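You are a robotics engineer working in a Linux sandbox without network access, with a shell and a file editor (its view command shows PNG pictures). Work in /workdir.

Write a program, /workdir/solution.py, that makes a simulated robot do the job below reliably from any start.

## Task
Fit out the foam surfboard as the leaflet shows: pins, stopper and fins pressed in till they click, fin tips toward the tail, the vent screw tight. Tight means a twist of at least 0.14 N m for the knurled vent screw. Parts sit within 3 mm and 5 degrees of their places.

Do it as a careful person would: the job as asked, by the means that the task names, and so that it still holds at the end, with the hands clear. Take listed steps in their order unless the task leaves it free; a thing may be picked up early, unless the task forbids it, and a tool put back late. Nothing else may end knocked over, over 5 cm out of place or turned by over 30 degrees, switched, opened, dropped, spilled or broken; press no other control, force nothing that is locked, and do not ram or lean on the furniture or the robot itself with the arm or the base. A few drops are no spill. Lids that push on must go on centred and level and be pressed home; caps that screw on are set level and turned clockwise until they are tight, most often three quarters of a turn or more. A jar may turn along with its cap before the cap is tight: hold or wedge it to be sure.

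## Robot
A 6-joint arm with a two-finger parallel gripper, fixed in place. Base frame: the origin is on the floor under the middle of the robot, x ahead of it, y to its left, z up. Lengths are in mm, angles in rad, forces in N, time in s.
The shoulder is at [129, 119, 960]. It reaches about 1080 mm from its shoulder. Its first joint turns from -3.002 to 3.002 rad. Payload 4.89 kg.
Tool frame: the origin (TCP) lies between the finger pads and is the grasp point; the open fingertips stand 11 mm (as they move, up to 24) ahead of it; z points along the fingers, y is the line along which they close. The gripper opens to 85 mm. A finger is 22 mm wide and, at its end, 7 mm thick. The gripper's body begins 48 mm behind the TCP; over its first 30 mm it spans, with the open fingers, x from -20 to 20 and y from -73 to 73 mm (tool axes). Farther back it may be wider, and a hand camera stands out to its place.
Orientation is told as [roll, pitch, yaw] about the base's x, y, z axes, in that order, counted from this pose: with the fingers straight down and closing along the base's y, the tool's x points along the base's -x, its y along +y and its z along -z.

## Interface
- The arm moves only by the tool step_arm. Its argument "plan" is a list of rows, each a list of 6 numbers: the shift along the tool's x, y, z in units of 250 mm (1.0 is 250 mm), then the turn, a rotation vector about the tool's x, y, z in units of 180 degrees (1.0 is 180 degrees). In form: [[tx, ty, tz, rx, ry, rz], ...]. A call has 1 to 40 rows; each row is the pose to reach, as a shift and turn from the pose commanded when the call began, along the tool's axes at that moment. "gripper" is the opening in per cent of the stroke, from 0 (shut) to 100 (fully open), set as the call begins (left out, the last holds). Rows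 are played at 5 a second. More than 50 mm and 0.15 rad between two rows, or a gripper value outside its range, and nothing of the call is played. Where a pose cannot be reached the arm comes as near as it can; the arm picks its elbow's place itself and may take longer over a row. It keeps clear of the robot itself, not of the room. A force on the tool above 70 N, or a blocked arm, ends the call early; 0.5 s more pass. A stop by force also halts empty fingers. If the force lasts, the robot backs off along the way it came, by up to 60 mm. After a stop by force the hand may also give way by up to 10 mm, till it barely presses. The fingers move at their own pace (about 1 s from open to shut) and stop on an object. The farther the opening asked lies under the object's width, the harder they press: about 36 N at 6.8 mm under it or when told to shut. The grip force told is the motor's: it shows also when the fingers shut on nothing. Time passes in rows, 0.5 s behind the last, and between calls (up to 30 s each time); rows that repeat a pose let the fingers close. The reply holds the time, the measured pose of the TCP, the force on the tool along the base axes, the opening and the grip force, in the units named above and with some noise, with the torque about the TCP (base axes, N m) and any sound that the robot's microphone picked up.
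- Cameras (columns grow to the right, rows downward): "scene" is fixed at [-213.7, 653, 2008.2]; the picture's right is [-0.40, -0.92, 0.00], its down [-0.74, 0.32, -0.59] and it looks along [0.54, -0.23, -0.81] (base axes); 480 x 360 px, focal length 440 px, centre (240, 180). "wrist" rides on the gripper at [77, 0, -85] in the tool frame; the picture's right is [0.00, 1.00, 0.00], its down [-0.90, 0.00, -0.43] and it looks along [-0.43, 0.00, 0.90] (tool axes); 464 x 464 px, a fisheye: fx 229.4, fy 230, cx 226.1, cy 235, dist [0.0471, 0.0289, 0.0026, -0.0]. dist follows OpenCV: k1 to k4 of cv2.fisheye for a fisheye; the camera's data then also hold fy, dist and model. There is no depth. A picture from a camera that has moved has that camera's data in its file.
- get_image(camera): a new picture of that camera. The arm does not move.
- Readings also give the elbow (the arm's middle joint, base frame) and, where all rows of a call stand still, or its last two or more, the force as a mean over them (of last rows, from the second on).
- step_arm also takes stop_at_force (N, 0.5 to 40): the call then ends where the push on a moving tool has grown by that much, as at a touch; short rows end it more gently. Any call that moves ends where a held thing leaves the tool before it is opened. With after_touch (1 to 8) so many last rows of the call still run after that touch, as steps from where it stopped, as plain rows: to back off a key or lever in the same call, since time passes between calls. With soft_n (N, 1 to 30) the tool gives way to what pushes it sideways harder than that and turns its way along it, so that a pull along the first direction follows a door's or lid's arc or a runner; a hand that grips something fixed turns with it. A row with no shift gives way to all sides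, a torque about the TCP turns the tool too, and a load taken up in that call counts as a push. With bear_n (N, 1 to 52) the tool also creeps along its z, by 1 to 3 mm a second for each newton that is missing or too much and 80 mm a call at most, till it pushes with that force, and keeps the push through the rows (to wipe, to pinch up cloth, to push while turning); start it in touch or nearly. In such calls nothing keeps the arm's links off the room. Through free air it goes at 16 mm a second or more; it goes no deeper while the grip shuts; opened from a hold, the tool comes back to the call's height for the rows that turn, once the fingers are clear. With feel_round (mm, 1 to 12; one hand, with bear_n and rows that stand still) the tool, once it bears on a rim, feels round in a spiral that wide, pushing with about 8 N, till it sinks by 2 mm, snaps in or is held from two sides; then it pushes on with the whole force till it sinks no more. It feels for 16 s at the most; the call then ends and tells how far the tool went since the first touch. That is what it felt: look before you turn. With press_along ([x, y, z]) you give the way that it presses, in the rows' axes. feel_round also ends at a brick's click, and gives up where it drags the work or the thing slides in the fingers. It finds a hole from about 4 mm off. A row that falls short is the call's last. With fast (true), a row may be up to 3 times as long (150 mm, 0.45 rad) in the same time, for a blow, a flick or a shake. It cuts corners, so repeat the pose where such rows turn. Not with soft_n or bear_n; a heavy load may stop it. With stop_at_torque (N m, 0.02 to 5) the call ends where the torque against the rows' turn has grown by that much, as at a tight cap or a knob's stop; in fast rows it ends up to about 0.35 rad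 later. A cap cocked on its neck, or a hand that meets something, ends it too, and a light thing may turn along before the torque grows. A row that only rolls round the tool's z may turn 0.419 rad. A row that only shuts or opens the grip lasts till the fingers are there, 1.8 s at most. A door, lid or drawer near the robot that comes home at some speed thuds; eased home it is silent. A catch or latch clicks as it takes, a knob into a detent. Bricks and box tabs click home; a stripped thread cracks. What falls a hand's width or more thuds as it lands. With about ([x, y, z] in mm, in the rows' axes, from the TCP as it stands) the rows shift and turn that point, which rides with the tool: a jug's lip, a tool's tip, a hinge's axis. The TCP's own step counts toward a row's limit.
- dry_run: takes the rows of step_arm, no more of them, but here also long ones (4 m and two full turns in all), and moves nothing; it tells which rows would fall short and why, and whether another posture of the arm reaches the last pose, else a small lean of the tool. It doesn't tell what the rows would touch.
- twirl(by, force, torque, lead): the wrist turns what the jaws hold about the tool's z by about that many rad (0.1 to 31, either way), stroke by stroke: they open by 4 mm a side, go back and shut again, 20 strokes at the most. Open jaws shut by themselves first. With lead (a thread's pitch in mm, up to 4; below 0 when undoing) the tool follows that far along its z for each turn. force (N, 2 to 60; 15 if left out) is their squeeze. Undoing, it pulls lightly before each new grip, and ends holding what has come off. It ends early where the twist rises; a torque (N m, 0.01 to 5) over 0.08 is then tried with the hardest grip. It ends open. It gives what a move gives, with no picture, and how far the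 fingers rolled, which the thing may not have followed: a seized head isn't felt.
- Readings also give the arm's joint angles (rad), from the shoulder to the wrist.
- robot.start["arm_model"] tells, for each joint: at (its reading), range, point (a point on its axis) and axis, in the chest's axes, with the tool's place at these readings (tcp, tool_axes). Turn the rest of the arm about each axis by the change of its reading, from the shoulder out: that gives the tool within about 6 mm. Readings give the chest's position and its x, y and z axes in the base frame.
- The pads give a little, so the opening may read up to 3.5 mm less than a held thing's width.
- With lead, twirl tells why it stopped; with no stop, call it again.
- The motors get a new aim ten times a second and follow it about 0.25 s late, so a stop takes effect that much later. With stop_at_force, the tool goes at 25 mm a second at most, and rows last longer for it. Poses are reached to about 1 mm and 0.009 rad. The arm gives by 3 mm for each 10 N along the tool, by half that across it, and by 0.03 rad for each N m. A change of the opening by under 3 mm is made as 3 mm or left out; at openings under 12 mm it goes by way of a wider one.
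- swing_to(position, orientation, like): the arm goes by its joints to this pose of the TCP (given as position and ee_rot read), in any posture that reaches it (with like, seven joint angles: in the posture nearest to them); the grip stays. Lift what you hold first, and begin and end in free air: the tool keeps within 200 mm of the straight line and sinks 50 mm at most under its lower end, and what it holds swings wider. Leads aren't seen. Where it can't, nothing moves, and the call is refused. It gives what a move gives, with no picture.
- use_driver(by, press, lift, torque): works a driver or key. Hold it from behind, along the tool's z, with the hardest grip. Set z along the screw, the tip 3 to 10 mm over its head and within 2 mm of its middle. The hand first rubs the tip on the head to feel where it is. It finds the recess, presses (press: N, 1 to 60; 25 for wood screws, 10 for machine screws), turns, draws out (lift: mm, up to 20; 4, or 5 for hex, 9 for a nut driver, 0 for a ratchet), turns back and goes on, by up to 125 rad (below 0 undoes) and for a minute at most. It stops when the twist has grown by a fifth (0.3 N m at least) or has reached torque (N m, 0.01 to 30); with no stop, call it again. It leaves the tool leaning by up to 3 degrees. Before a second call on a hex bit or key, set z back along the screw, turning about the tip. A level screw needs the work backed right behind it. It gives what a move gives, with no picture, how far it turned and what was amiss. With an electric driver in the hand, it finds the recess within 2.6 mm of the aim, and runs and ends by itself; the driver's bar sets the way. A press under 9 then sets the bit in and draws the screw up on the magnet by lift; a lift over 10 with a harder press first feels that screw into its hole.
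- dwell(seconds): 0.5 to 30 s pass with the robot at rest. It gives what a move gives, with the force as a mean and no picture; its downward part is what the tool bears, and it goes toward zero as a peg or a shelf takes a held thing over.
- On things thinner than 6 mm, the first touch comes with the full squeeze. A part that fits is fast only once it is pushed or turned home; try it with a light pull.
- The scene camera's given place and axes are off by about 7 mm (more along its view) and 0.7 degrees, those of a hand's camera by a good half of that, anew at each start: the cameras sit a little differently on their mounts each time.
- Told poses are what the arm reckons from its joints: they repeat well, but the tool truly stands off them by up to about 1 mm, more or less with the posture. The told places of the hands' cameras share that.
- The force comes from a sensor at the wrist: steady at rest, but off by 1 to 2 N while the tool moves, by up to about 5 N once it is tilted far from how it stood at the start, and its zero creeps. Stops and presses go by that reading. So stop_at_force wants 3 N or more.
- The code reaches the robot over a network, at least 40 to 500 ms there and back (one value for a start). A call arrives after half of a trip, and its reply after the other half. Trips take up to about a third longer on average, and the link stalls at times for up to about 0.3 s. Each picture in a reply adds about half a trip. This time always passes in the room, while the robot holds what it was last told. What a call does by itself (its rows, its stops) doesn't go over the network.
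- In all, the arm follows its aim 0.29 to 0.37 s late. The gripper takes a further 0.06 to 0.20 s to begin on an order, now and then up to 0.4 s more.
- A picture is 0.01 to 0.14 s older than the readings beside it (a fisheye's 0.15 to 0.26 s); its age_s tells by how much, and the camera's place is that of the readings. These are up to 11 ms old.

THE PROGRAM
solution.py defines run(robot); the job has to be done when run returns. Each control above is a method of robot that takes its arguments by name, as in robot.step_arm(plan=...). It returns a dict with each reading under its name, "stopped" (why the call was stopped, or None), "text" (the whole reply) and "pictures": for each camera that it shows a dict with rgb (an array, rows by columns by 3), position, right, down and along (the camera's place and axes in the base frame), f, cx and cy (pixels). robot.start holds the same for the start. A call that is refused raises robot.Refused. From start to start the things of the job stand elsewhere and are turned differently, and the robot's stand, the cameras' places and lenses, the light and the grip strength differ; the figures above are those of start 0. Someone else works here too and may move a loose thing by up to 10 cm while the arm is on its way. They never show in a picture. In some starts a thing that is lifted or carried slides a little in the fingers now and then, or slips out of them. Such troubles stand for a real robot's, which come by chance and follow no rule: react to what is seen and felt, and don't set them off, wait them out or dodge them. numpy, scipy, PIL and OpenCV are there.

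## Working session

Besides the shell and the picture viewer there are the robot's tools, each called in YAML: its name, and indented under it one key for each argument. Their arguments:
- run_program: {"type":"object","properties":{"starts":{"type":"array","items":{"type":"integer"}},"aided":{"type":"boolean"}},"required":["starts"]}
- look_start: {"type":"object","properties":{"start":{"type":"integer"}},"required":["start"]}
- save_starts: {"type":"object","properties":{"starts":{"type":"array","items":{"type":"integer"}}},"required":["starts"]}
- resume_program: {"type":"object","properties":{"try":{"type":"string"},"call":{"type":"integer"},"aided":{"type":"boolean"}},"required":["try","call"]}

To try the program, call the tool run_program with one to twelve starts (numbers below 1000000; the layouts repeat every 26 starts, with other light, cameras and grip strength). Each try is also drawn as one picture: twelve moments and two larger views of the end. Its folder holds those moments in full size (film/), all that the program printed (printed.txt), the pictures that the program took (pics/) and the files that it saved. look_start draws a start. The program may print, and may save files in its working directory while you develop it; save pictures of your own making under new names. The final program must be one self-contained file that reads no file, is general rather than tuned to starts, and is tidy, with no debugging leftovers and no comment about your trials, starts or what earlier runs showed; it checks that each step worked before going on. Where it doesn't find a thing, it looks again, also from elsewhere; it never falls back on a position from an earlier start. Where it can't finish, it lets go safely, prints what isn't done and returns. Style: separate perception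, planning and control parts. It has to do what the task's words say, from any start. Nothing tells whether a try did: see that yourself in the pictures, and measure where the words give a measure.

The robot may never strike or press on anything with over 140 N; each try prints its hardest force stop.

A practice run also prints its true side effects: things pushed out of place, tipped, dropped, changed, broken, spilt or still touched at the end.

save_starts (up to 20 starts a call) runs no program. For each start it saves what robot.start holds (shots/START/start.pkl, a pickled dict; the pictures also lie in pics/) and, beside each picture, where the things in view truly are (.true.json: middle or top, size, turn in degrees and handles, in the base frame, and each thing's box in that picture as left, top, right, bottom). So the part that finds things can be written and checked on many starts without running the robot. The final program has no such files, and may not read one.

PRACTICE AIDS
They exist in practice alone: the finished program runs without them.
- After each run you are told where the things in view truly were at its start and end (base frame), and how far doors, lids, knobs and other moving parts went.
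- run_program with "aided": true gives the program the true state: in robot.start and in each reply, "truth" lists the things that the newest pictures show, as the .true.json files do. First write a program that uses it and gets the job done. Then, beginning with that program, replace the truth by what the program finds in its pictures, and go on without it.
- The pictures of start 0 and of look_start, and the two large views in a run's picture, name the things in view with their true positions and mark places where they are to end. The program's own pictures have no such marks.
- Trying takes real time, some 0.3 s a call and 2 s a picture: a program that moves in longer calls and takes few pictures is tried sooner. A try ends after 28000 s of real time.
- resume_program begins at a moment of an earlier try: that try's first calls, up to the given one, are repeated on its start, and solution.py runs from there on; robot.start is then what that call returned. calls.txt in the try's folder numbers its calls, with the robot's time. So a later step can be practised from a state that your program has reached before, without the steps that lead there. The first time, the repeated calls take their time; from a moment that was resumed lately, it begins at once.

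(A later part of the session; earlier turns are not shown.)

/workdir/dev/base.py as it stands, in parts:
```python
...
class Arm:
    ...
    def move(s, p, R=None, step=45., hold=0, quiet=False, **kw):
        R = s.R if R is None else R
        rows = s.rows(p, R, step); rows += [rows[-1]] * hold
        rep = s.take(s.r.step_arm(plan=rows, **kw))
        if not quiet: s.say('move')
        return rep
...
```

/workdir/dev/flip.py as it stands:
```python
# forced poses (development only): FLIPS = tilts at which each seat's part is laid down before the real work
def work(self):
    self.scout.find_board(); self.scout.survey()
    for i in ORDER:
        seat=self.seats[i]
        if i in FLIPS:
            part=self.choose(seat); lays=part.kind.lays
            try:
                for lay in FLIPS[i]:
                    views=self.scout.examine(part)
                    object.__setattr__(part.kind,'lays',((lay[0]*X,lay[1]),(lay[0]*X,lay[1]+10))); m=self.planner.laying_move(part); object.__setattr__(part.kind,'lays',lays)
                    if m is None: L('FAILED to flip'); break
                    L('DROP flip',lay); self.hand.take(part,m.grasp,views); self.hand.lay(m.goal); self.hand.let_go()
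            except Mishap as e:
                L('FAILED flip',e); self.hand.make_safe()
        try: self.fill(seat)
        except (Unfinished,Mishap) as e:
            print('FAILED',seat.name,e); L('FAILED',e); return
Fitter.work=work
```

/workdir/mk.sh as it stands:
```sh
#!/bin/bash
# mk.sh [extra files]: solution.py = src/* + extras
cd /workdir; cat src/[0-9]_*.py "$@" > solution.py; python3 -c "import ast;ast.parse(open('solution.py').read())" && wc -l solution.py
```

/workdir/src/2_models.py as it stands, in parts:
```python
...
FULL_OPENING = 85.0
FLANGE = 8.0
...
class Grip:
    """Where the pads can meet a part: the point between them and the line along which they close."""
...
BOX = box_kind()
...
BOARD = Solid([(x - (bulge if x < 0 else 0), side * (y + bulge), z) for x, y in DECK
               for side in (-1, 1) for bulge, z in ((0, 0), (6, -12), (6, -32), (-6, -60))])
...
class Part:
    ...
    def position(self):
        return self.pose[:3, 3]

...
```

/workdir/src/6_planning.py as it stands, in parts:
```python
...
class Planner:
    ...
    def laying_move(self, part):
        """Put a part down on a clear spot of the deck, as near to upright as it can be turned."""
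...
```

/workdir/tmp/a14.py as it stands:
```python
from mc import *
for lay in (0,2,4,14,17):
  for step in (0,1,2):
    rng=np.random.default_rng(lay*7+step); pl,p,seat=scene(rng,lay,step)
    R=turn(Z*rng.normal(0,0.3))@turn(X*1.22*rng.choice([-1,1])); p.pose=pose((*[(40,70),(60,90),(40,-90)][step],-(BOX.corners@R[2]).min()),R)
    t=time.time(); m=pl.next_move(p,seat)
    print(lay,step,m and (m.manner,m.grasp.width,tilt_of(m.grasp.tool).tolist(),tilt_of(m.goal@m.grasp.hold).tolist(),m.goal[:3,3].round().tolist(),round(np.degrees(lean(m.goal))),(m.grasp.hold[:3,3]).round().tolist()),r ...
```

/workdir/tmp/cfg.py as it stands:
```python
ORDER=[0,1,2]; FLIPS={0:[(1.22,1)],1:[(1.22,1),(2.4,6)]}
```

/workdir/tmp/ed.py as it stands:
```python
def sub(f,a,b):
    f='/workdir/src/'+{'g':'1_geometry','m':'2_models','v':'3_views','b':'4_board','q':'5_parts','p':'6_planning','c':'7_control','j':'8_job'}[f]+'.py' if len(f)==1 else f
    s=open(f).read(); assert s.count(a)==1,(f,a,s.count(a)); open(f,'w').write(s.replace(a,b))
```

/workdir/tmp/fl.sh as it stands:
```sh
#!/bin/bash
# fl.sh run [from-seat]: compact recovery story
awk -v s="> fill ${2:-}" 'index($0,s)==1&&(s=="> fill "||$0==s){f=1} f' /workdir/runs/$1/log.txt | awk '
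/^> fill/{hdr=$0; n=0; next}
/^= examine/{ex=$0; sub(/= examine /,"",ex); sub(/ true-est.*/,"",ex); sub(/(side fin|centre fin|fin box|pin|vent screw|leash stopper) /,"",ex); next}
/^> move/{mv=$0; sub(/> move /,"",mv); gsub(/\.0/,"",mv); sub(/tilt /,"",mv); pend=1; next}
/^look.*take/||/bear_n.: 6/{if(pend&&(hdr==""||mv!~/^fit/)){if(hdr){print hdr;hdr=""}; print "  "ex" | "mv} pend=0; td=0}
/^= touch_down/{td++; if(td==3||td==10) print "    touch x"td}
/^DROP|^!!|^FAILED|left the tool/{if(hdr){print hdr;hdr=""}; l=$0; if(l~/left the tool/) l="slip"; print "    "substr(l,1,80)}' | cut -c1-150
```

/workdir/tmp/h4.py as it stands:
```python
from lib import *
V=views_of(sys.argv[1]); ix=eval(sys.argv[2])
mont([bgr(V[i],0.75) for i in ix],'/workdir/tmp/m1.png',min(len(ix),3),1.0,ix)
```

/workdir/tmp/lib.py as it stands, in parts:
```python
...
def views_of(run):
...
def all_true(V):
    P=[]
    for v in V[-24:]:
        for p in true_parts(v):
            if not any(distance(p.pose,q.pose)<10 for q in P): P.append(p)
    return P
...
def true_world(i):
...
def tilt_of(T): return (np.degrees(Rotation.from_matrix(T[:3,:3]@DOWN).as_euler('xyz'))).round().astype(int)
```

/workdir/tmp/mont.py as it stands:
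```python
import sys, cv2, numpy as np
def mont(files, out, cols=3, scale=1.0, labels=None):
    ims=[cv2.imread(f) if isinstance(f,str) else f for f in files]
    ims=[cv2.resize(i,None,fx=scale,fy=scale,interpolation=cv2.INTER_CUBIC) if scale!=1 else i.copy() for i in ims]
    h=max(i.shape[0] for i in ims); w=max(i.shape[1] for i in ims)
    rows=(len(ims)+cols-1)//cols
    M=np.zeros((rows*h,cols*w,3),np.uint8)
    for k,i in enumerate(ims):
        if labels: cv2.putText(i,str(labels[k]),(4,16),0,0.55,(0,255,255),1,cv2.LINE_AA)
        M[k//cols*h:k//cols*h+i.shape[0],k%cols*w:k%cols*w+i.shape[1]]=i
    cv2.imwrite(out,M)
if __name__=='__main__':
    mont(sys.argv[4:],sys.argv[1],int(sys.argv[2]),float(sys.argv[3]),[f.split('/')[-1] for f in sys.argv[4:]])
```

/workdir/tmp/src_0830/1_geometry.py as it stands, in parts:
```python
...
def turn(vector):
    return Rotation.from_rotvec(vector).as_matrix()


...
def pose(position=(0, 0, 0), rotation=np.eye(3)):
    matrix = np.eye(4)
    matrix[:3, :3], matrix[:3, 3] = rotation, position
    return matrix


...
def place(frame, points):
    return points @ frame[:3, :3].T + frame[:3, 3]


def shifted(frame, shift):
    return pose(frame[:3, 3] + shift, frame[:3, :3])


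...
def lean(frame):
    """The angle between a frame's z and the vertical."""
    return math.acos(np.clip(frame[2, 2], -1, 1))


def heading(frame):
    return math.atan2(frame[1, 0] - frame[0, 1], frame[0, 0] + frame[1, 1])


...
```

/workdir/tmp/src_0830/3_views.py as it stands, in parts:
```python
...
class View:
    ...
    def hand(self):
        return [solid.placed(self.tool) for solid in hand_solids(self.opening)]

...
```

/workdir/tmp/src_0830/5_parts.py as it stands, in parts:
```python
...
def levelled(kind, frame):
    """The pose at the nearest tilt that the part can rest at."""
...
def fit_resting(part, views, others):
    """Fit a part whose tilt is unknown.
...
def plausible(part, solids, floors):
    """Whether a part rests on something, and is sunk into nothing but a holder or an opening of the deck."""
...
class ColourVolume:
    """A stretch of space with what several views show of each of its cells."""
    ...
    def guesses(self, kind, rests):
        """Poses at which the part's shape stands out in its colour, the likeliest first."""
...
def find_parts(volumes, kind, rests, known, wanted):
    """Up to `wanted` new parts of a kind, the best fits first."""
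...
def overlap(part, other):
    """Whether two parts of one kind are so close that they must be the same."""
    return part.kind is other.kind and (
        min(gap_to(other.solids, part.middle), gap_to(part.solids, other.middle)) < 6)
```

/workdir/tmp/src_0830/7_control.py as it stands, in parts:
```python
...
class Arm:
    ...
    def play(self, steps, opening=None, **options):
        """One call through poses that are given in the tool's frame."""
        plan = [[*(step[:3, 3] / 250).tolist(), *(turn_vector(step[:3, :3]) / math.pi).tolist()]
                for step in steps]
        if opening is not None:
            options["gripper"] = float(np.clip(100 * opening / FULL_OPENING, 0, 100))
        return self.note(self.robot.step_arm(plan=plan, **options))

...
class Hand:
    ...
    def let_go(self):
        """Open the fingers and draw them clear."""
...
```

```bash
cd /workdir/tmp; python3 - <<'E'
from ed import sub
sub('m','''                lays=((0 * X, 1), (0.35 * X, 0.5), (0.48 * X, 0.5), (1.22 * X, 1), (1.9 * X, 10), (1.9 * X, 20),
                      (math.pi * X, 1)))
''','''                lays=((0 * X, 1), (0.35 * X, 0.5), (0.48 * X, 0.5), (1.22 * X, 1), (0.8 * Y, 1), (1.1 * Y, 1),
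                      (math.pi * X, 1)))
''')
E
sed -e 's/turn(X\*1.22\*rng.choice(\[-1,1\]))/turn(X*np.pi)/' -e 's/(0,2,4,14,17)/(0,2,4,14)/' -e 's/in (0,1,2)/in (0,2)/' a14.py > a15.py; python3 a15.py
```

```text
0 0 ('lay', 34, [0, 68, -174], [0, -66, 0], [-48.0, 70.0, 57.0], 46, [-16.0, 0.0, -12.0]) 0
0 2 ('lay', 34, [0, 68, -160], [0, -66, 0], [-48.0, 70.0, 57.0], 46, [-16.0, 0.0, -12.0]) 0
2 0 ('lay', 34, [0, 68, 21], [0, -66, -30], [-47.0, 71.0, 57.0], 46, [-16.0, -0.0, -12.0]) 0
2 2 ('lay', 34, [0, 68, -178], [0, -66, 0], [-48.0, 70.0, 57.0], 46, [-16.0, 0.0, -12.0]) 0
4 0 ('lay', 34, [0, 68, -164], [0, -66, -30], [-47.0, 71.0, 57.0], 46, [-16.0, 0.0, -12.0]) 0
4 2 ('lay', 34, [0, -68, 41], [0, 66, -30], [-43.0, 69.0, 57.0], 46, [16.0, -0.0, -12.0]) 0
14 0 ('lay', 34, [0, 68, -162], [0, -66, -30], [-47.0, 71.0, 57.0], 46, [-16.0, 0.0, -12.0]) 0
14 2 ('lay', 34, [0, 68, -162], [0, -66, 0], [-48.0, 70.0, 57.0], 46, [-16.0, 0.0, -12.0]) 0
```

```bash
cd /workdir; python3 - <<'E'
s=open('dev/flip.py').read()
s=s.replace("((lay[0]*X,lay[1]),(lay[0]*X,lay[1]+10))","((lay[0],lay[1]),(lay[0],lay[1]+10))")
s=s.replace("        seat=self.seats[i]\n","        seat=self.seats[i]; L('> fill flip')\n")
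open('dev/flip.py','w').write(s)
E
echo 'ORDER=[0,1]; FLIPS={0:[(2.1*Y,1)],1:[(1.75*X,12)]}' > tmp/cfg.py; sed -i 's/^    self.scout.find_board(); self.scout.survey()$/    self.scout.find_board(); self.scout.survey()/' dev/flip.py; ./mk.sh dev/log.py dev/t1.py tmp/cfg.py dev/flip.py; cd tmp; cat > a16.py <<'E'
from mc import *
for lay in (0,17):
  for L in ((2.1*Y,1),(1.9*Y,1),(1.25*X,12),(1.22*X,8),(1.4*X,12)):
    pl=true_world(lay); p=[q for q in pl.parts if q.kind is BOX][1]; object.__setattr__(BOX,'lays',(L,))
    m=pl.laying_move(p); print(lay,L,m and (m.grasp.width,tilt_of(m.grasp.tool).tolist(),tilt_of(m.goal@m.grasp.hold).tolist(),m.goal[:3,3].round().tolist(),(m.grasp.hold[:3,3]).round().tolist()))
E
python3 a16.py
```

```text
1991 solution.py
0 (array([0. , 2.1, 0. ]), 1) (34, [0, -49, -5], [0, 72, 0], [-48.0, 70.0, 72.0], [-12.0, 0.0, 14.0])
0 (array([0. , 1.9, 0. ]), 1) (34, [0, -49, -5], [0, 60, 0], [-49.0, 70.0, 77.0], [-12.0, 0.0, 14.0])
0 (array([1.25, 0.  , 0.  ]), 12) (34, [11, 0, -5], [-60, 0, 0], [235.0, -4.0, 28.0], [0.0, -4.0, 22.0])
0 (array([1.22, 0.  , 0.  ]), 8) (34, [11, -19, -5], [-60, -7, 18], [-45.0, 66.0, 24.0], [-65.0, -4.0, 25.0])
0 (array([1.4, 0. , 0. ]), 12) (34, [11, 0, -5], [-69, 0, 90], [-41.0, 70.0, 29.0], [0.0, -4.0, 26.0])
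17 (array([0. , 2.1, 0. ]), 1) (34, [0, 58, 180], [0, -62, -60], [-43.0, 67.0, 72.0], [-42.0, 0.0, 7.0])
17 (array([0. , 1.9, 0. ]), 1) (34, [0, 39, 0], [0, -70, -60], [-43.0, 67.0, 77.0], [-15.0, 0.0, 20.0])
17 (array([1.25, 0.  , 0.  ]), 12) (34, [11, 0, 0], [-60, 0, 0], [235.0, 66.0, 28.0], [0.0, -4.0, 22.0])
17 (array([1.22, 0.  , 0.  ]), 8) None
17 (array([1.4, 0. , 0. ]), 12) (34, [-11, -10, 0], [69, -2, -160], [-43.0, 67.0, 29.0], [-24.0, 4.0, 26.0])
```

```bash
cd /workdir; echo 'ORDER=[0,1]; FLIPS={0:[(2.1*Y,1)],1:[(2.1*Y,1)]}' > tmp/cfg.py; ./mk.sh dev/log.py dev/t1.py tmp/cfg.py dev/flip.py
```

```text
1991 solution.py
```

run_program:
  starts: [4]
  aided: true

```text
start 4: the program ran to its end; ended at 443 s after 318 calls; force stops 0; side effects: none; picture: runs/034_start4/film.png
truly, at the start (base frame, mm): fin box middle [672.0, 62.0, 752.0], turned -78.0 degrees; fin box middle [660.0, 168.0, 752.0], turned -90.0 degrees; fin box middle [655.0, 258.0, 752.0], turned -89.0 degrees; push pin middle [641.0, -395.0, 765.0], turned -90.0 degrees; push pin middle [641.0, -455.0, 765.0], turned -90.0 degrees; push pin middle [691.0, -395.0, 765.0], turned -90.0 degrees; push pin middle [691.0, -455.0, 765.0], turned -90.0 degrees; push pin middle [741.0, -395.0, 765.0], turned -90.0 degrees; push pin middle [741.0, -455.0, 765.0], turned -90.0 degrees; knurled vent screw middle [796.0, -395.0, 769.0], turned -90.0 degrees; leash stopper middle [796.0, -455.0, 768.0], turned -90.0 degrees; centre fin middle [821.0, 250.0, 810.0], turned -90.0 degrees; side fin middle [821.0, 190.0, 805.0], turned -90.0 degrees; side fin middle [821.0, 130.0, 805.0], turned -90.0 degrees
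truly, at the end (base frame, mm): fin box middle [672.0, 62.0, 752.0], turned -78.0 degrees; fin box middle [691.0, -130.0, 826.0], turned -90.0 degrees; fin box middle [811.0, -8.0, 826.0], turned -90.0 degrees; push pin middle [641.0, -455.0, 765.0], turned -90.0 degrees; push pin middle [741.0, -395.0, 765.0], turned -90.0 degrees; knurled vent screw middle [796.0, -395.0, 769.0], turned -90.0 degrees; leash stopper middle [796.0, -455.0, 768.0], turned -90.0 degrees; centre fin middle [821.0, 250.0, 810.0], turned -90.0 degrees; side fin middle [821.0, 190.0, 805.0], turned -90.0 degrees; side fin middle [821.0, 130.0, 805.0], turned -90.0 degrees
centre fin box: the fin box is not where it was
left fin box: the fin box is not where it was
left fin box: there is no clear route
left fin box: there is no clear route
left fin box: there is no clear route
left fin box: there is no clear route
left fin box: the fin box is not where it was
Not done: right fin box, centre rear pin, centre front pin, left rear pin, left front pin, right rear pin, right front pin, vent screw, leash stopper, right fin, left fin, centre fin
```

```bash
cd /workdir; tmp/fl.sh 034_start4; echo 'SEED=4; SPAN=(0.2,1.0); ORDER=[0,1]; DROPS={0:1,1:1,2:1}' > tmp/cfg.py; ./mk.sh dev/log.py dev/t1.py tmp/cfg.py dev/drop.py
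```

```text
> fill flip
    DROP flip (array([0. , 2.1, 0. ]), 1)
  q0.89 [-30.9, 298.5, -74.7] h180.0 lean0.0 | fit [-0, 0] yaw-0 -> [0, 0] yaw-0 at [0, 0, 0] w34  0s
> fill centre fin box
    !! examine Lost('the fin box is not where it was')
  q0.91 [-44.7, 75.5, 7.1] h-86.2 lean180.0 | lay [-36, -58] yaw-32 -> [57, 33] yaw-60 at [-44, 68, 57] w34  0s
  q0.72 [-27.3, 53.7, 15.0] h-51.3 lean0.0 | fit [-0, -0] yaw-51 -> [0, 0] yaw-0 at [0, 0, 0] w34  0s
> fill flip
    DROP flip (array([0. , 2.1, 0. ]), 1)
  q0.87 [-35.7, 388.0, -74.9] h0.9 lean0.0 | fit [-0, -0] yaw1 -> [0, 0] yaw-0 at [120, 122, 0] w34  0s
> fill left fin box
    !! examine Lost('the fin box is not where it was')
  q0.90 [-42.0, 69.5, 6.9] h67.0 lean180.0 | lay [-37, -57] yaw-33 -> [33, 57] yaw-30 at [-43, 69, 57] w22  1s
    !! examine Mishap('there is no clear route')
    !! examine Mishap('there is no clear route')
    !! examine Mishap('there is no clear route')
    !! examine Mishap('there is no clear route')
    !! examine Lost('the fin box is not where it was')
  q0.84 [-47.5, 74.1, 15.3] h161.5 lean0.0 | fit [0, 0] yaw-19 -> [0, 0] yaw-0 at [120, 122, 0] w34  0s
2004 solution.py
```

run_program:
  starts: [0,2]
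  aided: true

```text
start 0: the program ran to its end; ended at 288 s after 214 calls; force stops 0; side effects: none; picture: runs/035_start0/film.png
truly, at the start (base frame, mm): fin box middle [391.0, 549.0, 752.0], turned -36.0 degrees; fin box middle [336.0, 595.0, 752.0], turned -50.0 degrees; fin box middle [276.0, 650.0, 752.0], turned -42.0 degrees; push pin middle [732.0, 174.0, 765.0], turned -45.0 degrees; push pin middle [775.0, 132.0, 765.0], turned -45.0 degrees; push pin middle [768.0, 210.0, 765.0], turned -45.0 degrees; push pin middle [810.0, 167.0, 765.0], turned -45.0 degrees; push pin middle [803.0, 245.0, 765.0], turned -45.0 degrees; push pin middle [846.0, 203.0, 765.0], turned -45.0 degrees; knurled vent screw middle [842.0, 284.0, 769.0], turned -45.0 degrees; leash stopper middle [884.0, 241.0, 768.0], turned -45.0 degrees; centre fin middle [403.0, 757.0, 810.0], turned -45.0 degrees; side fin middle [446.0, 715.0, 805.0], turned -45.0 degrees; side fin middle [488.0, 673.0, 805.0], turned -45.0 degrees
truly, at the end (base frame, mm): fin box middle [581.0, 397.0, 826.0], turned -45.0 degrees; fin box middle [486.0, 582.0, 752.0], turned -35.0 degrees; fin box middle [579.0, 568.0, 826.0], turned -45.0 degrees; push pin middle [732.0, 174.0, 765.0], turned -45.0 degrees; push pin middle [768.0, 210.0, 765.0], turned -45.0 degrees; push pin middle [810.0, 167.0, 765.0], turned -45.0 degrees; push pin middle [803.0, 245.0, 765.0], turned -45.0 degrees; push pin middle [846.0, 203.0, 765.0], turned -45.0 degrees; knurled vent screw middle [842.0, 284.0, 769.0], turned -45.0 degrees; leash stopper middle [884.0, 241.0, 768.0], turned -45.0 degrees; centre fin middle [403.0, 757.0, 810.0], turned -45.0 degrees; side fin middle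 [446.0, 715.0, 805.0], turned -45.0 degrees; side fin middle [488.0, 673.0, 805.0], turned -45.0 degrees
centre fin box: dropped on purpose
left fin box: dropped on purpose
Not done: right fin box, centre rear pin, centre front pin, left rear pin, left front pin, right rear pin, right front pin, vent screw, leash stopper, right fin, left fin, centre fin

start 2: the program ran to its end; ended at 547 s after 395 calls; force stops 0; side effects: none; picture: runs/035_start2/film.png
truly, at the start (base frame, mm): fin box middle [613.0, -130.0, 752.0], turned -93.0 degrees; fin box middle [549.0, -30.0, 752.0], turned -97.0 degrees; fin box middle [554.0, 51.0, 752.0], turned -82.0 degrees; push pin middle [541.0, -595.0, 765.0], turned -90.0 degrees; push pin middle [541.0, -655.0, 765.0], turned -90.0 degrees; push pin middle [591.0, -595.0, 765.0], turned -90.0 degrees; push pin middle [591.0, -655.0, 765.0], turned -90.0 degrees; push pin middle [641.0, -595.0, 765.0], turned -90.0 degrees; push pin middle [641.0, -655.0, 765.0], turned -90.0 degrees; knurled vent screw middle [696.0, -595.0, 769.0], turned -90.0 degrees; leash stopper middle [696.0, -655.0, 768.0], turned -90.0 degrees; centre fin middle [721.0, 50.0, 810.0], turned -90.0 degrees; side fin middle [721.0, -10.0, 805.0], turned -90.0 degrees; side fin middle [721.0, -70.0, 805.0], turned -90.0 degrees
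truly, at the end (base frame, mm): fin box middle [593.0, -98.0, 752.0], turned -99.0 degrees; fin box middle [535.0, -253.0, 845.0], turned -117.0 degrees; fin box middle [591.0, -330.0, 826.0], turned -90.0 degrees; push pin middle [541.0, -595.0, 765.0], turned -90.0 degrees; push pin middle [541.0, -655.0, 765.0], turned -90.0 degrees; push pin middle [591.0, -595.0, 765.0], turned -90.0 degrees; push pin middle [591.0, -655.0, 765.0], turned -90.0 degrees; push pin middle [641.0, -595.0, 765.0], turned -90.0 degrees; knurled vent screw middle [696.0, -595.0, 769.0], turned -90.0 degrees; leash stopper middle [696.0, -655.0, 768.0], turned -90.0 degrees; centre fin middle [721.0, 50.0, 810.0], turned -90.0 degrees; side fin middle [721.0, -10.0, 805.0], turned -90.0 degrees; side fin middle [721.0, -70.0, 805.0], turned -90.0 degrees; leaflet middle [859.0, -796.0, 873.0], turned -90.0 degrees
centre fin box: dropped on purpose
left fin box: dropped on purpose
left fin box: the fin box is not where it was
FAILED left fin box not found: fin box
Not done: left fin box, right fin box, centre rear pin, centre front pin, left rear pin, left front pin, right rear pin, right front pin, vent screw, leash stopper, right fin, left fin, centre fin
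```

```bash
cd /workdir; for s in 0 2; do echo == $s; tmp/fl.sh 035_start$s; done
```

```text
== 0
> fill centre fin box
    DROP at [-12. 145.  51.]
  q0.77 [-9.3, 140.3, 15.1] h-7.7 lean0.0 | fit [0, 0] yaw-8 -> [0, 0] yaw-0 at [0, 0, 0] w34  0s
> fill left fin box
    DROP at [ 72. 192.  84.]
  q0.88 [-36.7, 394.1, -74.9] h-177.4 lean0.0 | fit [0, -0] yaw3 -> [0, 0] yaw-0 at [120, 122, 0] w34  0s
== 2
> fill centre fin box
    DROP at [-22. 184.  52.]
  q0.85 [-37.1, 381.6, -75.2] h-172.4 lean0.0 | fit [0, -0] yaw8 -> [0, 0] yaw-0 at [0, 0, 0] w34  0s
> fill left fin box
  q0.92 [22.2, 202.1, -75.1] h171.4 lean0.0 | drag [-3, -19] yaw-9 -> [-3, -19] yaw-9 at [2, 232, -75] w34  3s
  q0.89 [-45.1, 150.8, -75.1] h6.9 lean69.9 | drag [-19, -12] yaw9 -> [-19, -12] yaw9 at [-45, 181, -75] w8  3s
  q0.78 [-44.2, 180.9, -74.7] h6.8 lean69.9 | lay [-20, -2] yaw7 -> [-70, 0] yaw-0 at [-45, 71, 19] w8  4s
    DROP at [-110.  105.   60.]
  q0.89 [-46.8, 65.4, 15.2] h0.5 lean69.9 | lay [-20, -0] yaw0 -> [-70, 0] yaw-0 at [-45, 71, 19] w8  6s
  q0.86 [-55.5, 80.2, 15.2] h-24.7 lean69.9 | lay [-18, 8] yaw-25 -> [-70, 0] yaw-0 at [-45, 71, 19] w8  4s
  q0.89 [-55.2, 77.0, 15.0] h-20.5 lean69.9 | lay [-19, 7] yaw-21 -> [-70, 0] yaw-0 at [-45, 71, 19] w8  4s
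    !! examine Lost('the fin box is not where it was')
    !! fill Unfinished('not found: fin box')
    FAILED not found: fin box
```

```bash
cd /workdir; grep -n "> move lay" runs/035_start2/log.txt | cut -c1-30; awk '/> move lay/{n++} n==3' runs/035_start2/log.txt | cut -c1-210 | sed -e 's/step_arm//' | sed -n 6,32p
```

```text
161:> move lay tilt [-20.0, -2
169:> move lay tilt [-20.0, -2
204:> move lay tilt [-20.0, -0
209:> move lay tilt [-20.0, -0
232:> move lay tilt [-18.0, 8.
254:> move lay tilt [-19.0, 7.
```

```bash
cd /workdir; sed -n 209,256p runs/035_start2/log.txt | cut -c1-190 | sed -e 's/step_arm//' -e "s/'stop_at_force'/sf/" | head -30; cd tmp; grep -n "^look" ../runs/035_start2/log.txt | sed -n '58,72p' | cut -c1-50
```

```text
> move lay tilt [-20.0, -0.0] yaw0 -> [-70.0, 0.0] yaw-0 at [-45.0, 71.0, 19.0] w8  6s
 #225  4 {'gripper': 24.7} t 313.1 p [-112.2   69.5   96.6] F [0.0, 0.3, -0.3] T [-0.03, -0.01, -0.02] w 20.8 
 #226  1  t 314.1 p [-111.1   70.2   75.1] F [0.2, -0.3, 0.1] T [0.06, 0.02, -0.03] w 20.8 
look 50 take < g < advance < fill
 #229  7 {sf: 6} t 317.5 p [-111.6   69.7   48.3] F [0.3, 0.0, 0.8] T [0.04, 0.02, -0.02] w 20.8 
 #230  3 {sf: 6} t 318.8 p [-113.    70.3   40. ] F [0.3, 0.0, 0.3] T [0.02, 0.03, -0.03] w 20.8 
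 #231  1 {'gripper': 0.0} t 320.4 p [-113.    70.2   40. ] F [0.6, -0.1, 0.6] T [0.03, 0.06, -0.05] w 8.0 mean force: [0.38, 0.01, 0.51]
= take fin box [-46.8, 65.4, 15.2] h0.5 lean69.9 true-est ([0.4, 5.0, 1.8], 70)
 #232  6 {sf: 15} t 322.3 p [-112.7   70.7   62.2] F [0.3, 0.4, -0.4] T [-0.04, 0.04, -0.04] w 8.0 
 #233  7  t 324.4 p [-111.2   93.9   62.3] F [0.2, 0.7, -0.1] T [0.07, 0.02, -0.08] w 8.0 
 #234  1  t 325.4 p [-111.    93.7   42.9] F [0.1, 0.7, 0.2] T [0.11, 0.02, -0.08] w 8.0 
 #235  3 {sf: 4} t 326.7 p [-110.9   93.5   31.6] F [0.2, 0.8, 0.2] T [0.11, 0.02, -0.1] w 8.0 
 #236  1 {'gripper': 24.7} t 328.1 p [-110.9   93.6   31.5] F [0.5, 1.0, 0.6] T [0.11, 0.01, -0.12] w 21.1 mean force: [0.36, 0.94, 0.41]
 #237  4 {sf: 12} t 329.6 p [-110.7  104.9   35.7] F [0.4, 0.3, 0.6] T [0.15, 0.0, -0.13] w 21.1 
 #238  12 {sf: 12} t 332.8 p [-110.7  147.6   50.8] F [0.0, 0.4, 0.7] T [0.13, -0.03, -0.08] w 21.1 
> move fit tilt [20.0, -0.0] yaw-0 -> [0.0, 0.0] yaw-0 at [120.0, 122.0, 0.0] w34  0s
 #239  2  t 334.0 p [-110.5  147.3  103. ] F [-0.1, 0.6, 0.5] T [0.09, -0.03, -0.07] w 21.1 
 #240  10  t 336.8 p [-13.8 139.9 104.6] F [-0.1, 0.1, 0.0] T [-0.01, -0.03, 0.0] w 21.1 
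 #241  1  t 337.7 p [-12.2 139.6 102.6] F [-0.5, -0.1, 0.1] T [0.02, -0.08, 0.0] w 21.1 
look 51 peek < close_views < examine < g
 #244  4  t 340.5 p [-14.   -1.1 103.3] F [0.0, 0.0, 0.3] T [-0.01, -0.01, 0.0] w 21.1 
look 52 peek < close_views < examine < g
= examine q0.86 fin box [-55.5, 80.2, 15.2] h-24.7 lean69.9 true-est ([2.0, 5.2, 1.8], 70)
> move lay tilt [-18.0, 8.0] yaw-25 -> [-70.0, 0.0] yaw-0 at [-45.0, 71.0, 19.0] w8  4s
 #247  7 {'gripper': 24.7} t 348.2 p [-111.8  111.6  104.2] F [0.2, -0.6, 0.5] T [0.11, 0.01, -0.04] w 21.1 
 #248  1  t 349.1 p [-112.1  112.4   74.3] F [0.4, 0.1, 0.5] T [0.0, 0.04, -0.01] w 21.1 
look 53 take < g < advance < fill
 #251  7 {sf: 6} t 352.5 p [-112.2  111.8   48.2] F [0.7, 0.0, 0.5] T [0.02, 0.06, -0.03] w 21.1 
 #252  2 {sf: 6} t 353.6 p [-112.7  111.9   40.5] F [0.2, -0.1, 0.3] T [0.03, 0.02, -0.01] w 21.1 
 #253  1 {'gripper': 0.0} t 355.2 p [-112.6  111.9   40.5] F [0.2, 0.0, 0.5] T [0.03, 0.02, -0.01] w 8.0 mean force: [0.26, 0.02, 0.25]
272:look 57 peek < close_views < examine < g
274:look 58 peek < close_views < examine < g
282:look 59 peek < scan < g < search
284:look 60 peek < scan < g < search
286:look 61 peek < scan < g < search
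288:look 62 peek < scan < g < search
291:look 63 peek < scan < g < search
293:look 64 peek < scan < g < search
295:look 65 peek < scan < g < search
297:look 66 peek < scan < g < search
300:look 67 peek < scan < g < search
303:look 68 peek < scan < g < search
305:look 69 peek < scan < g < search
307:look 70 peek < scan < g < search
311:look 71 peek < scan < g < search
```

```bash
cd /workdir/tmp; python3 h4.py 035_start2 "[50,51,57,58,60,61]"
```

```text
(no output)
```

View /workdir/tmp/m1.png

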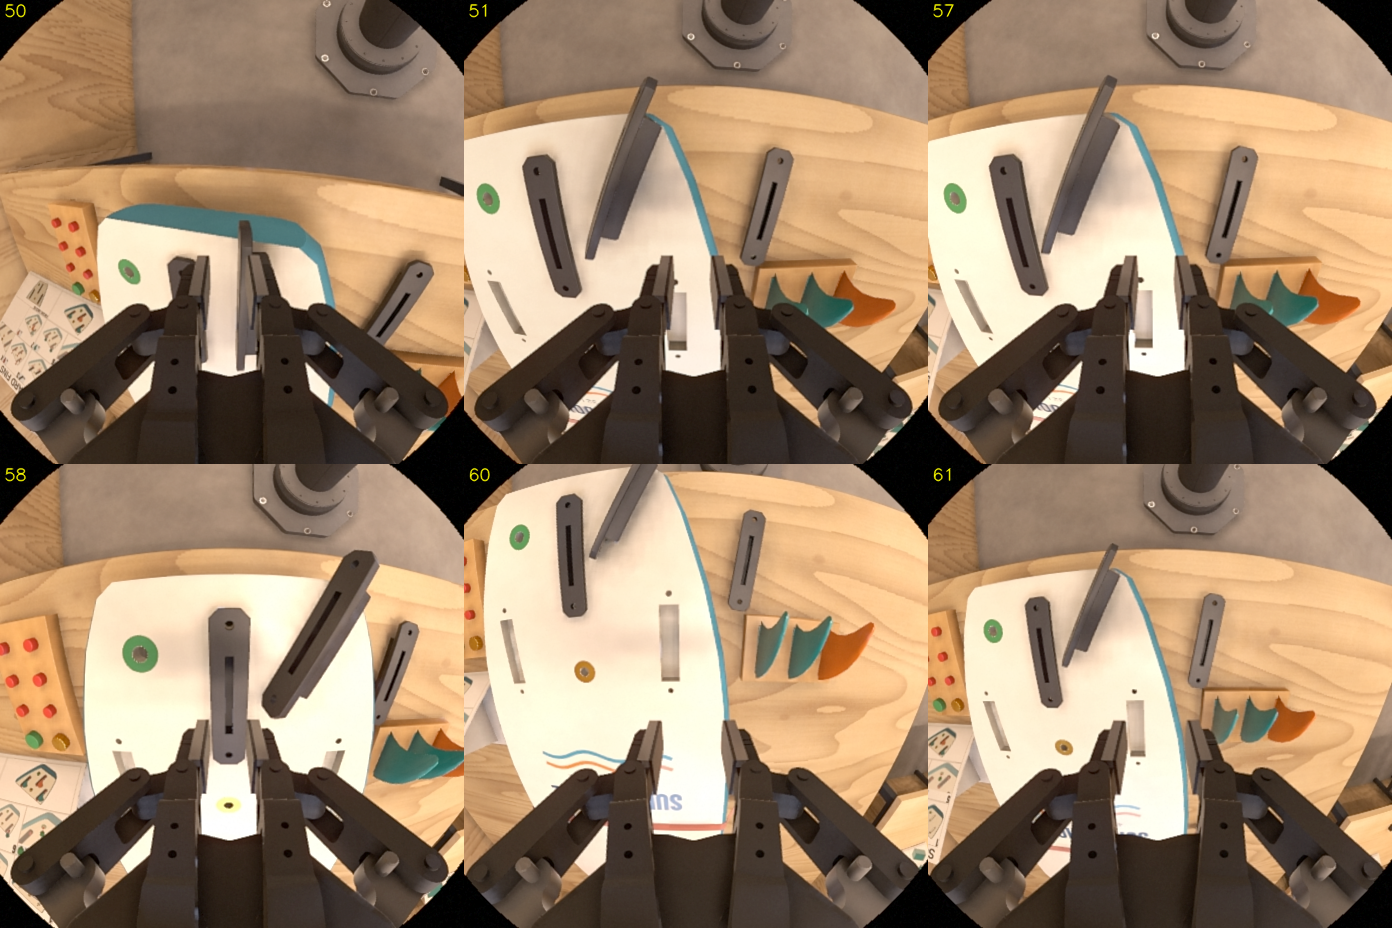

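```bash
cd /workdir; grep -n "" runs/035_start2/calls.txt | sed -n 233,238p | cut -c1-110; cat > solution.py <<'E'
def run(robot):
    def show(tag):
        robot.dwell(seconds=0.5); r=robot.get_image(camera="wrist")
        print(tag,[(t['centre'],t['yaw'],t['tilt']) for t in r['truth'] if t['name']=='fin box' and t['centre'][2]>835])
    show('held')
    robot.step_arm(plan=[[0]*6],gripper=24.7); show('open')
    for k in range(4):
        robot.step_arm(plan=[[0,0,-6/250,0,0,0]]); show('back')
E
```

```text
233:233 324.4 s step_arm
234:234 325.4 s step_arm
235:235 326.7 s step_arm
236:236 328.1 s step_arm
237:237 329.6 s step_arm
238:238 332.8 s step_arm
```

resume_program:
  try: "035_start2"
  call: 235
  aided: true

```text
start 2: the program ran to its end; ended at 339 s after 17 calls; force stops 0; side effects: fin box is still touched; picture: runs/036_start2/film.png
truly, at the start (base frame, mm): fin box middle [613.0, -130.0, 752.0], turned -93.0 degrees; fin box middle [549.0, -30.0, 752.0], turned -97.0 degrees; fin box middle [554.0, 51.0, 752.0], turned -82.0 degrees; push pin middle [541.0, -595.0, 765.0], turned -90.0 degrees; push pin middle [541.0, -655.0, 765.0], turned -90.0 degrees; push pin middle [591.0, -595.0, 765.0], turned -90.0 degrees; push pin middle [591.0, -655.0, 765.0], turned -90.0 degrees; push pin middle [641.0, -595.0, 765.0], turned -90.0 degrees; push pin middle [641.0, -655.0, 765.0], turned -90.0 degrees; knurled vent screw middle [696.0, -595.0, 769.0], turned -90.0 degrees; leash stopper middle [696.0, -655.0, 768.0], turned -90.0 degrees; centre fin middle [721.0, 50.0, 810.0], turned -90.0 degrees; side fin middle [721.0, -10.0, 805.0], turned -90.0 degrees; side fin middle [721.0, -70.0, 805.0], turned -90.0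 degrees
truly, at the end (base frame, mm): fin box middle [593.0, -98.0, 752.0], turned -99.0 degrees; fin box middle [544.0, -249.0, 846.0], turned -100.0 degrees; fin box middle [591.0, -330.0, 826.0], turned -90.0 degrees; push pin middle [541.0, -595.0, 765.0], turned -90.0 degrees; push pin middle [541.0, -655.0, 765.0], turned -90.0 degrees; push pin middle [591.0, -595.0, 765.0], turned -90.0 degrees; push pin middle [591.0, -655.0, 765.0], turned -90.0 degrees; push pin middle [641.0, -595.0, 765.0], turned -90.0 degrees; push pin middle [641.0, -655.0, 765.0], turned -90.0 degrees; knurled vent screw middle [696.0, -595.0, 769.0], turned -90.0 degrees; leash stopper middle [696.0, -655.0, 768.0], turned -90.0 degrees; centre fin middle [721.0, 50.0, 810.0], turned -90.0 degrees; side fin middle [721.0, -10.0, 805.0], turned -90.0 degrees; side fin middle [721.0, -70.0, 805.0], turned -90.0 degrees
held [([546.0, -258.0, 846.0], -90.0, 20)]
open [([546.0, -256.0, 844.0], -89.0, 9)]
back [([545.0, -254.0, 844.0], -92.0, 12)]
back [([545.0, -253.0, 845.0], -95.0, 16)]
back [([545.0, -251.0, 845.0], -97.0, 17)]
back [([544.0, -249.0, 846.0], -100.0, 17)]
```

```bash
cd /workdir/tmp; cat > a13.py <<'E'
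from lib import *
V=views_of('035_start2'); P=all_true(V[:70])
lost=[p for p in P if p.kind is BOX and p.tilt>5][0]; print(lost.position.round(),np.degrees(heading(lost.pose)))
known=[p for p in P if p is not lost]
pl=true_world(2); S=[BOARD]+[s for p in known for s in p.solids]
for views,(x,y) in ((V[59:63],(60,71)),(V[63:67],(60,0))):
  vol=ColourVolume(views,np.array([x-190,y-170,-100]),(x+150,y+170,60),4,S,pl.floors); n=0
  for i,g in enumerate(vol.guesses(BOX,BOX.rests)[:60]):
    if math.dist(g[:2,3],lost.position[:2])<50 and n<7:
        f=fit_resting(Part(BOX,g),views,S); n+=1
        print(i,g[:3,3].round(),'h%.0f l%.0f'%(np.degrees(heading(g)),np.degrees(lean(g))),'->',f.pose[:3,3].round(1),'h%.0f lean %.0f q%.2f d%.1f'%(np.degrees(heading(f.pose)),np.degrees(lean(f.pose)),f.quality,f.doubt),plausible(Part(BOX,f.pose),S,pl.floors),[overlap(Part(BOX,g),o) for o in known if o.kind is BOX])
E
python3 a13.py
```

```text
[-46.  70.  17.] 0.05597396120033095
30 [-35.  63.  28.] h0 l180 -> [-53.2  77.4   8.2] h15 lean 180 q0.74 d0.5 False [np.False_, np.False_, np.True_]
32 [-33.  63.  35.] h150 l70 -> [-29.7  65.8  -2.1] h153 lean 70 q0.62 d0.5 False [np.False_, np.False_, np.True_]
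38 [-82.  84.  28.] h0 l180 -> [-65.8  84.2   5.5] h-15 lean 166 q0.69 d0.9 False [np.False_, np.False_, np.True_]
42 [-68.  81.  35.] h158 l70 -> [-56.   79.4  -2.6] h152 lean 70 q0.85 d1.1 False [np.False_, np.False_, np.True_]
12 [-80.  82.  35.] h158 l70 -> [-67.1  85.2  -1.7] h153 lean 70 q0.74 d1.1 False [np.False_, np.False_, np.True_]
13 [-33.  56.  35.] h150 l70 -> [-30.4  66.3  -1.9] h153 lean 70 q0.62 d0.6 False [np.False_, np.False_, np.True_]
17 [-52.  70.  35.] h158 l70 -> [-56.6  82.8  -2.1] h145 lean 70 q0.34 d1.1 False [np.False_, np.False_, np.True_]
21 [-30.  66.  28.] h0 l180 -> [-51.4  75.    3.6] h-66 lean 175 q0.89 d1.0 False [np.False_, np.False_, np.True_]
22 [-82.  81.  28.] h0 l180 -> [-55.1  77.7   8.4] h79 lean 180 q0.84 d0.4 False [np.False_, np.False_, np.True_]
39 [-17.  48.  39.] h150 l70 -> [-9.3 46.1 30.3] h140 lean 50 q0.13 d0.4 False [np.False_, np.False_, np.True_]
41 [-63.  76.  19.] h-30 l70 -> [-58.3  74.3  15.4] h-28 lean 70 q0.90 d0.2 False [np.False_, np.False_, np.True_]
```

```bash
cd /workdir/tmp; sed -i 's/known=\[p for p in P if p is not lost\]/known=[p for p in P if p.tilt<5]/' a13.py; python3 a13.py; cat p1.py
```

```text
[-46.  70.  17.] 0.05597396120033095
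13 [-33.  67.  23.] h150 l70 -> [-34.8  67.8   2.3] h152 lean 70 q0.46 d0.4 False [np.False_, np.False_]
14 [-38.  69.   4.] h0 l180 -> [-36.1  67.8   7.8] h39 lean 180 q0.48 d0.5 True [np.False_, np.False_]
20 [-82.  85.   4.] h0 l180 -> [-74.8  87.9   7.6] h121 lean 180 q0.51 d0.4 True [np.False_, np.False_]
22 [-14.  57.   4.] h0 l180 -> [-31.   65.2   7.8] h2 lean 180 q0.48 d0.4 True [np.False_, np.False_]
23 [-72.  85.  23.] h158 l70 -> [-75.9  88.9  31.9] h153 lean 70 q0.36 d0.5 False [np.False_, np.False_]
26 [-75.  83.  15.] h-30 l70 -> [-58.2  73.8  14.3] h-27 lean 70 q0.90 d0.2 True [np.False_, np.False_]
31 [-59.  75.  11.] h-30 l70 -> [-58.2  73.8  14.3] h-27 lean 70 q0.90 d0.2 True [np.False_, np.False_]
7 [-33.  64.  23.] h150 l70 -> [-32.   66.7   6.9] h152 lean 108 q0.68 d0.4 False [np.False_, np.False_]
13 [-35.  64.   4.] h0 l180 -> [-50.2  75.2   8.5] h-56 lean 180 q0.56 d0.4 True [np.False_, np.False_]
14 [-49.  76.  15.] h150 l70 -> [-56.3  77.8  18.3] h150 lean 71 q0.24 d0.4 True [np.False_, np.False_]
15 [-76.  86.  15.] h158 l70 -> [-77.8  90.3   6.8] h154 lean 108 q0.71 d0.4 False [np.False_, np.False_]
17 [-64.  78.  27.] h158 l70 -> [-68.6  85.6   6.5] h153 lean 108 q0.70 d0.6 False [np.False_, np.False_]
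20 [-17.  60.  15.] h150 l70 -> [-30.1  67.6  16.9] h159 lean 70 q0.25 d0.3 True [np.False_, np.False_]
23 [-81.  92.   4.] h0 l180 -> [-74.8  87.6   9.1] h3 lean 180 q0.49 d0.4 True [np.False_, np.False_]
from lib import *
for r in RUNS:
    V=rewhite(views_of(r)); P=all_true(V); V=V[-24:]; out=[]; t=time.time()
    vols=[ColourVolume(views,np.array(lo),hi,4,[BOARD]) for views,lo,hi in ((V[:4],(-130,150,-100),(210,470,40)),(V[4:8],(-130,-470,-100),(210,-150,40)))]
    for k,n in ((BOX,3),(SIDE_FIN,2),(CENTRE_FIN,1),(PIN,6),(VENT,1),(STOPPER,1)):
        fits=[f for vol in vols for f in vol.fits(k,k.rests[:1],[],n)]
        T=[p for p in P if p.kind is k]
        good=[max([f.quality for f in fits if distance(f.pose,q.pose)<4],default=0) for q in T]
        bad=[(round(f.quality,2),f.pose[:3,3].round()) for f in fits if not any(overlap(Part(k,f.pose),q) for q in T)]
        out.append('%s %.2f%s'%(k.colour,min(good),bad or ''))
    print(r,'%.0fs'%(time.time()-t),' | '.join(out))
```

```bash
cd /workdir/tmp; python3 - <<'E'
from ed import sub
sub('p','''    return min(width + 13, FULL_OPENING)
''','''    return float(np.clip(width + 13, 32, FULL_OPENING))
''')
sub('m','''Grip((x, 6, 4), (0, 0, 1), FLANGE, 1.0)''','''Grip((x, 10, 4), (0, 0, 1), FLANGE, 1.0)''')
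sub('m','''(0.35 * X, 0.5), (0.48 * X, 0.5),''','''(0.35 * X, 0), (0.48 * X, 0),''')
sub('m','''rests=(0 * X, 1.22 * X, math.pi * X), symmetry=2,''','''rests=(0 * X, 1.22 * X, -1.22 * X, math.pi * X), symmetry=2,''')
sub('q','''    elif kind.form == "box":
        ups = np.vstack([ups, ups * (1, -1, 1)])
''','')
sub('q','''def fit_resting(''','''def settled(kind, frame, height):
    """The pose in which a part comes to rest on a level surface."""
    level = levelled(kind, frame)
    return shifted(level, Z * (height - place(level, kind.corners)[:, 2].min()))


def fit_resting(''')
sub('p','''        level = levelled(kind, part.pose)
        flat = Part(kind, shifted(level, Z * (top - place(level, kind.corners)[:, 2].min())))
''','''        flat = Part(kind, settled(kind, part.pose, top))
''')
sub('q','''            count = 1 if round_about_z else 18 if kind.form == "plug" else 48
            rotations = [turn(Z * k * 2 * math.pi / count) @ turn(rest) for k in range(count)]
''','''            span, step = {"plug": (360, 20), "box": (180, 7.5), "fin": (360, 7.5)}[kind.form]
            yaws = [0] if round_about_z else np.radians(np.arange(0, span, step))
            rotations = [turn(Z * yaw) @ turn(rest) for yaw in yaws]
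''')
sub('q','''        for guess in self.guesses(kind, rests)[:6 * wanted + 5 * len(rests)]:
            part = Part(kind, guess)
            certain = [Part(kind, fit.pose) for fit in fits if fit.quality > 0.9]
            if not any(overlap(part, other) for other in known + certain):
''','''        for guess in self.guesses(kind, rests)[:6 * wanted + 5 * len(rests) ** 2]:
            certain = [Part(kind, fit.pose) for fit in fits if fit.quality > 0.9]
            if len(certain) >= wanted:
                break
            if not any(overlap(Part(kind, guess), other) for other in known + certain):
''')
sub('q','''    """Up to `wanted` new parts of a kind, the best fits first."""''','''    """New parts of a kind, the best fits first; the search ends when `wanted` of them are certain."""''')
sub('q','''    return parts[:wanted]
''','''    return parts
''')
sub('j','''find_parts(volumes, kind, kind.rests[:1], parts, count)''','''find_parts(volumes, kind, kind.rests[:1], parts, count)[:count]''')
sub('j','''find_parts([volume], kind, rests, parts, count + 2):''','''find_parts([volume], kind, rests, parts, count)[:count + 2]:''')
sub('j','''        hand.let_go()
        if move.manner == "fit":
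''','''        hand.let_go()
        if move.manner == "lay":
            part.pose = settled(kind, part.pose, 0)
        elif move.manner == "fit":
''')
E
sed -n '/def fits/,/^def find_parts/p' ../src/5_parts.py; python3 a13.py; python3 a14.py | head -6
```

```text
    def fits(self, kind, rests, known, wanted):
        """Good fits of parts of a kind that are not among the known ones."""
        fits = []
        for guess in self.guesses(kind, rests)[:6 * wanted + 5 * len(rests) ** 2]:
            certain = [Part(kind, fit.pose) for fit in fits if fit.quality > 0.9]
            if len(certain) >= wanted:
                break
            if not any(overlap(Part(kind, guess), other) for other in known + certain):
                fit = fit_resting(part, self.views, self.solids)
                if fit.good and plausible(Part(kind, fit.pose), self.solids, self.floors):
                    fits.append(fit)
        return fits


def find_parts(volumes, kind, rests, known, wanted):
[-46.  70.  17.] 0.05597396120033095
11 [-33.  67.  23.] h150 l70 -> [-34.8  67.8   2.3] h152 lean 70 q0.46 d0.4 False [np.False_, np.False_]
14 [-38.  69.   4.] h0 l180 -> [-36.1  67.8   7.8] h39 lean 180 q0.48 d0.5 True [np.False_, np.False_]
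20 [-14.  57.   4.] h0 l180 -> [-31.   65.2   7.8] h2 lean 180 q0.48 d0.4 True [np.False_, np.False_]
21 [-72.  85.  23.] h158 l70 -> [-75.9  88.9  31.9] h153 lean 70 q0.36 d0.5 False [np.False_, np.False_]
25 [-65.  78.  14.] h150 l70 -> [-58.2  73.8  14.3] h153 lean 70 q0.90 d0.2 True [np.False_, np.False_]
26 [-49.  71.  15.] h150 l70 -> [-53.7  76.4   1.9] h153 lean 0 q0.49 d0.4 False [np.False_, np.False_]
30 [-67.  83.   4.] h0 l180 -> [-74.7  88.1   7.8] h-36 lean 180 q0.48 d0.4 True [np.False_, np.False_]
6 [-33.  64.  23.] h150 l70 -> [-32.   66.7   6.9] h152 lean 108 q0.68 d0.4 False [np.False_, np.False_]
13 [-35.  64.   4.] h0 l180 -> [-50.2  75.2   8.5] h-56 lean 180 q0.56 d0.4 True [np.False_, np.False_]
14 [-49.  76.  15.] h150 l70 -> [-56.3  77.8  18.3] h150 lean 71 q0.24 d0.4 True [np.False_, np.False_]
15 [-76.  86.  15.] h158 l70 -> [-77.8  90.3   6.8] h154 lean 108 q0.71 d0.4 False [np.False_, np.False_]
18 [-64.  78.  27.] h158 l70 -> [-68.6  85.6   6.5] h153 lean 108 q0.70 d0.6 False [np.False_, np.False_]
21 [-17.  60.  15.] h150 l70 -> [-30.1  67.6  16.9] h159 lean 70 q0.25 d0.3 True [np.False_, np.False_]
24 [-14.  58.   4.] h0 l180 -> [-34.4  67.2   5.1] h107 lean 171 q0.58 d0.6 False [np.False_, np.False_]
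0 0 ('lay', 8.0, [-20, 0, 6], [-70, 0, 0], [-45.0, 71.0, 19.0], 20, [-65.0, 26.0, 4.0]) 6
0 1 ('lay', 8.0, [20, 0, 8], [70, 0, -150], [-46.0, 71.0, 19.0], 20, [-65.0, 26.0, 4.0]) 6
0 2 ('lay', 8.0, [-20, 0, 20], [-70, 0, 0], [-45.0, 71.0, 19.0], 20, [-65.0, 26.0, 4.0]) 6
2 0 ('lay', 8.0, [20, 0, 21], [70, 0, -120], [-46.0, 71.0, 19.0], 20, [-65.0, 26.0, 4.0]) 8
2 1 ('lay', 8.0, [-20, 0, -9], [-70, 0, 0], [-45.0, 71.0, 19.0], 20, [-65.0, 26.0, 4.0]) 5
2 2 ('lay', 8.0, [20, 0, 2], [70, 0, -150], [-46.0, 71.0, 19.0], 20, [-65.0, 26.0, 4.0]) 6
```

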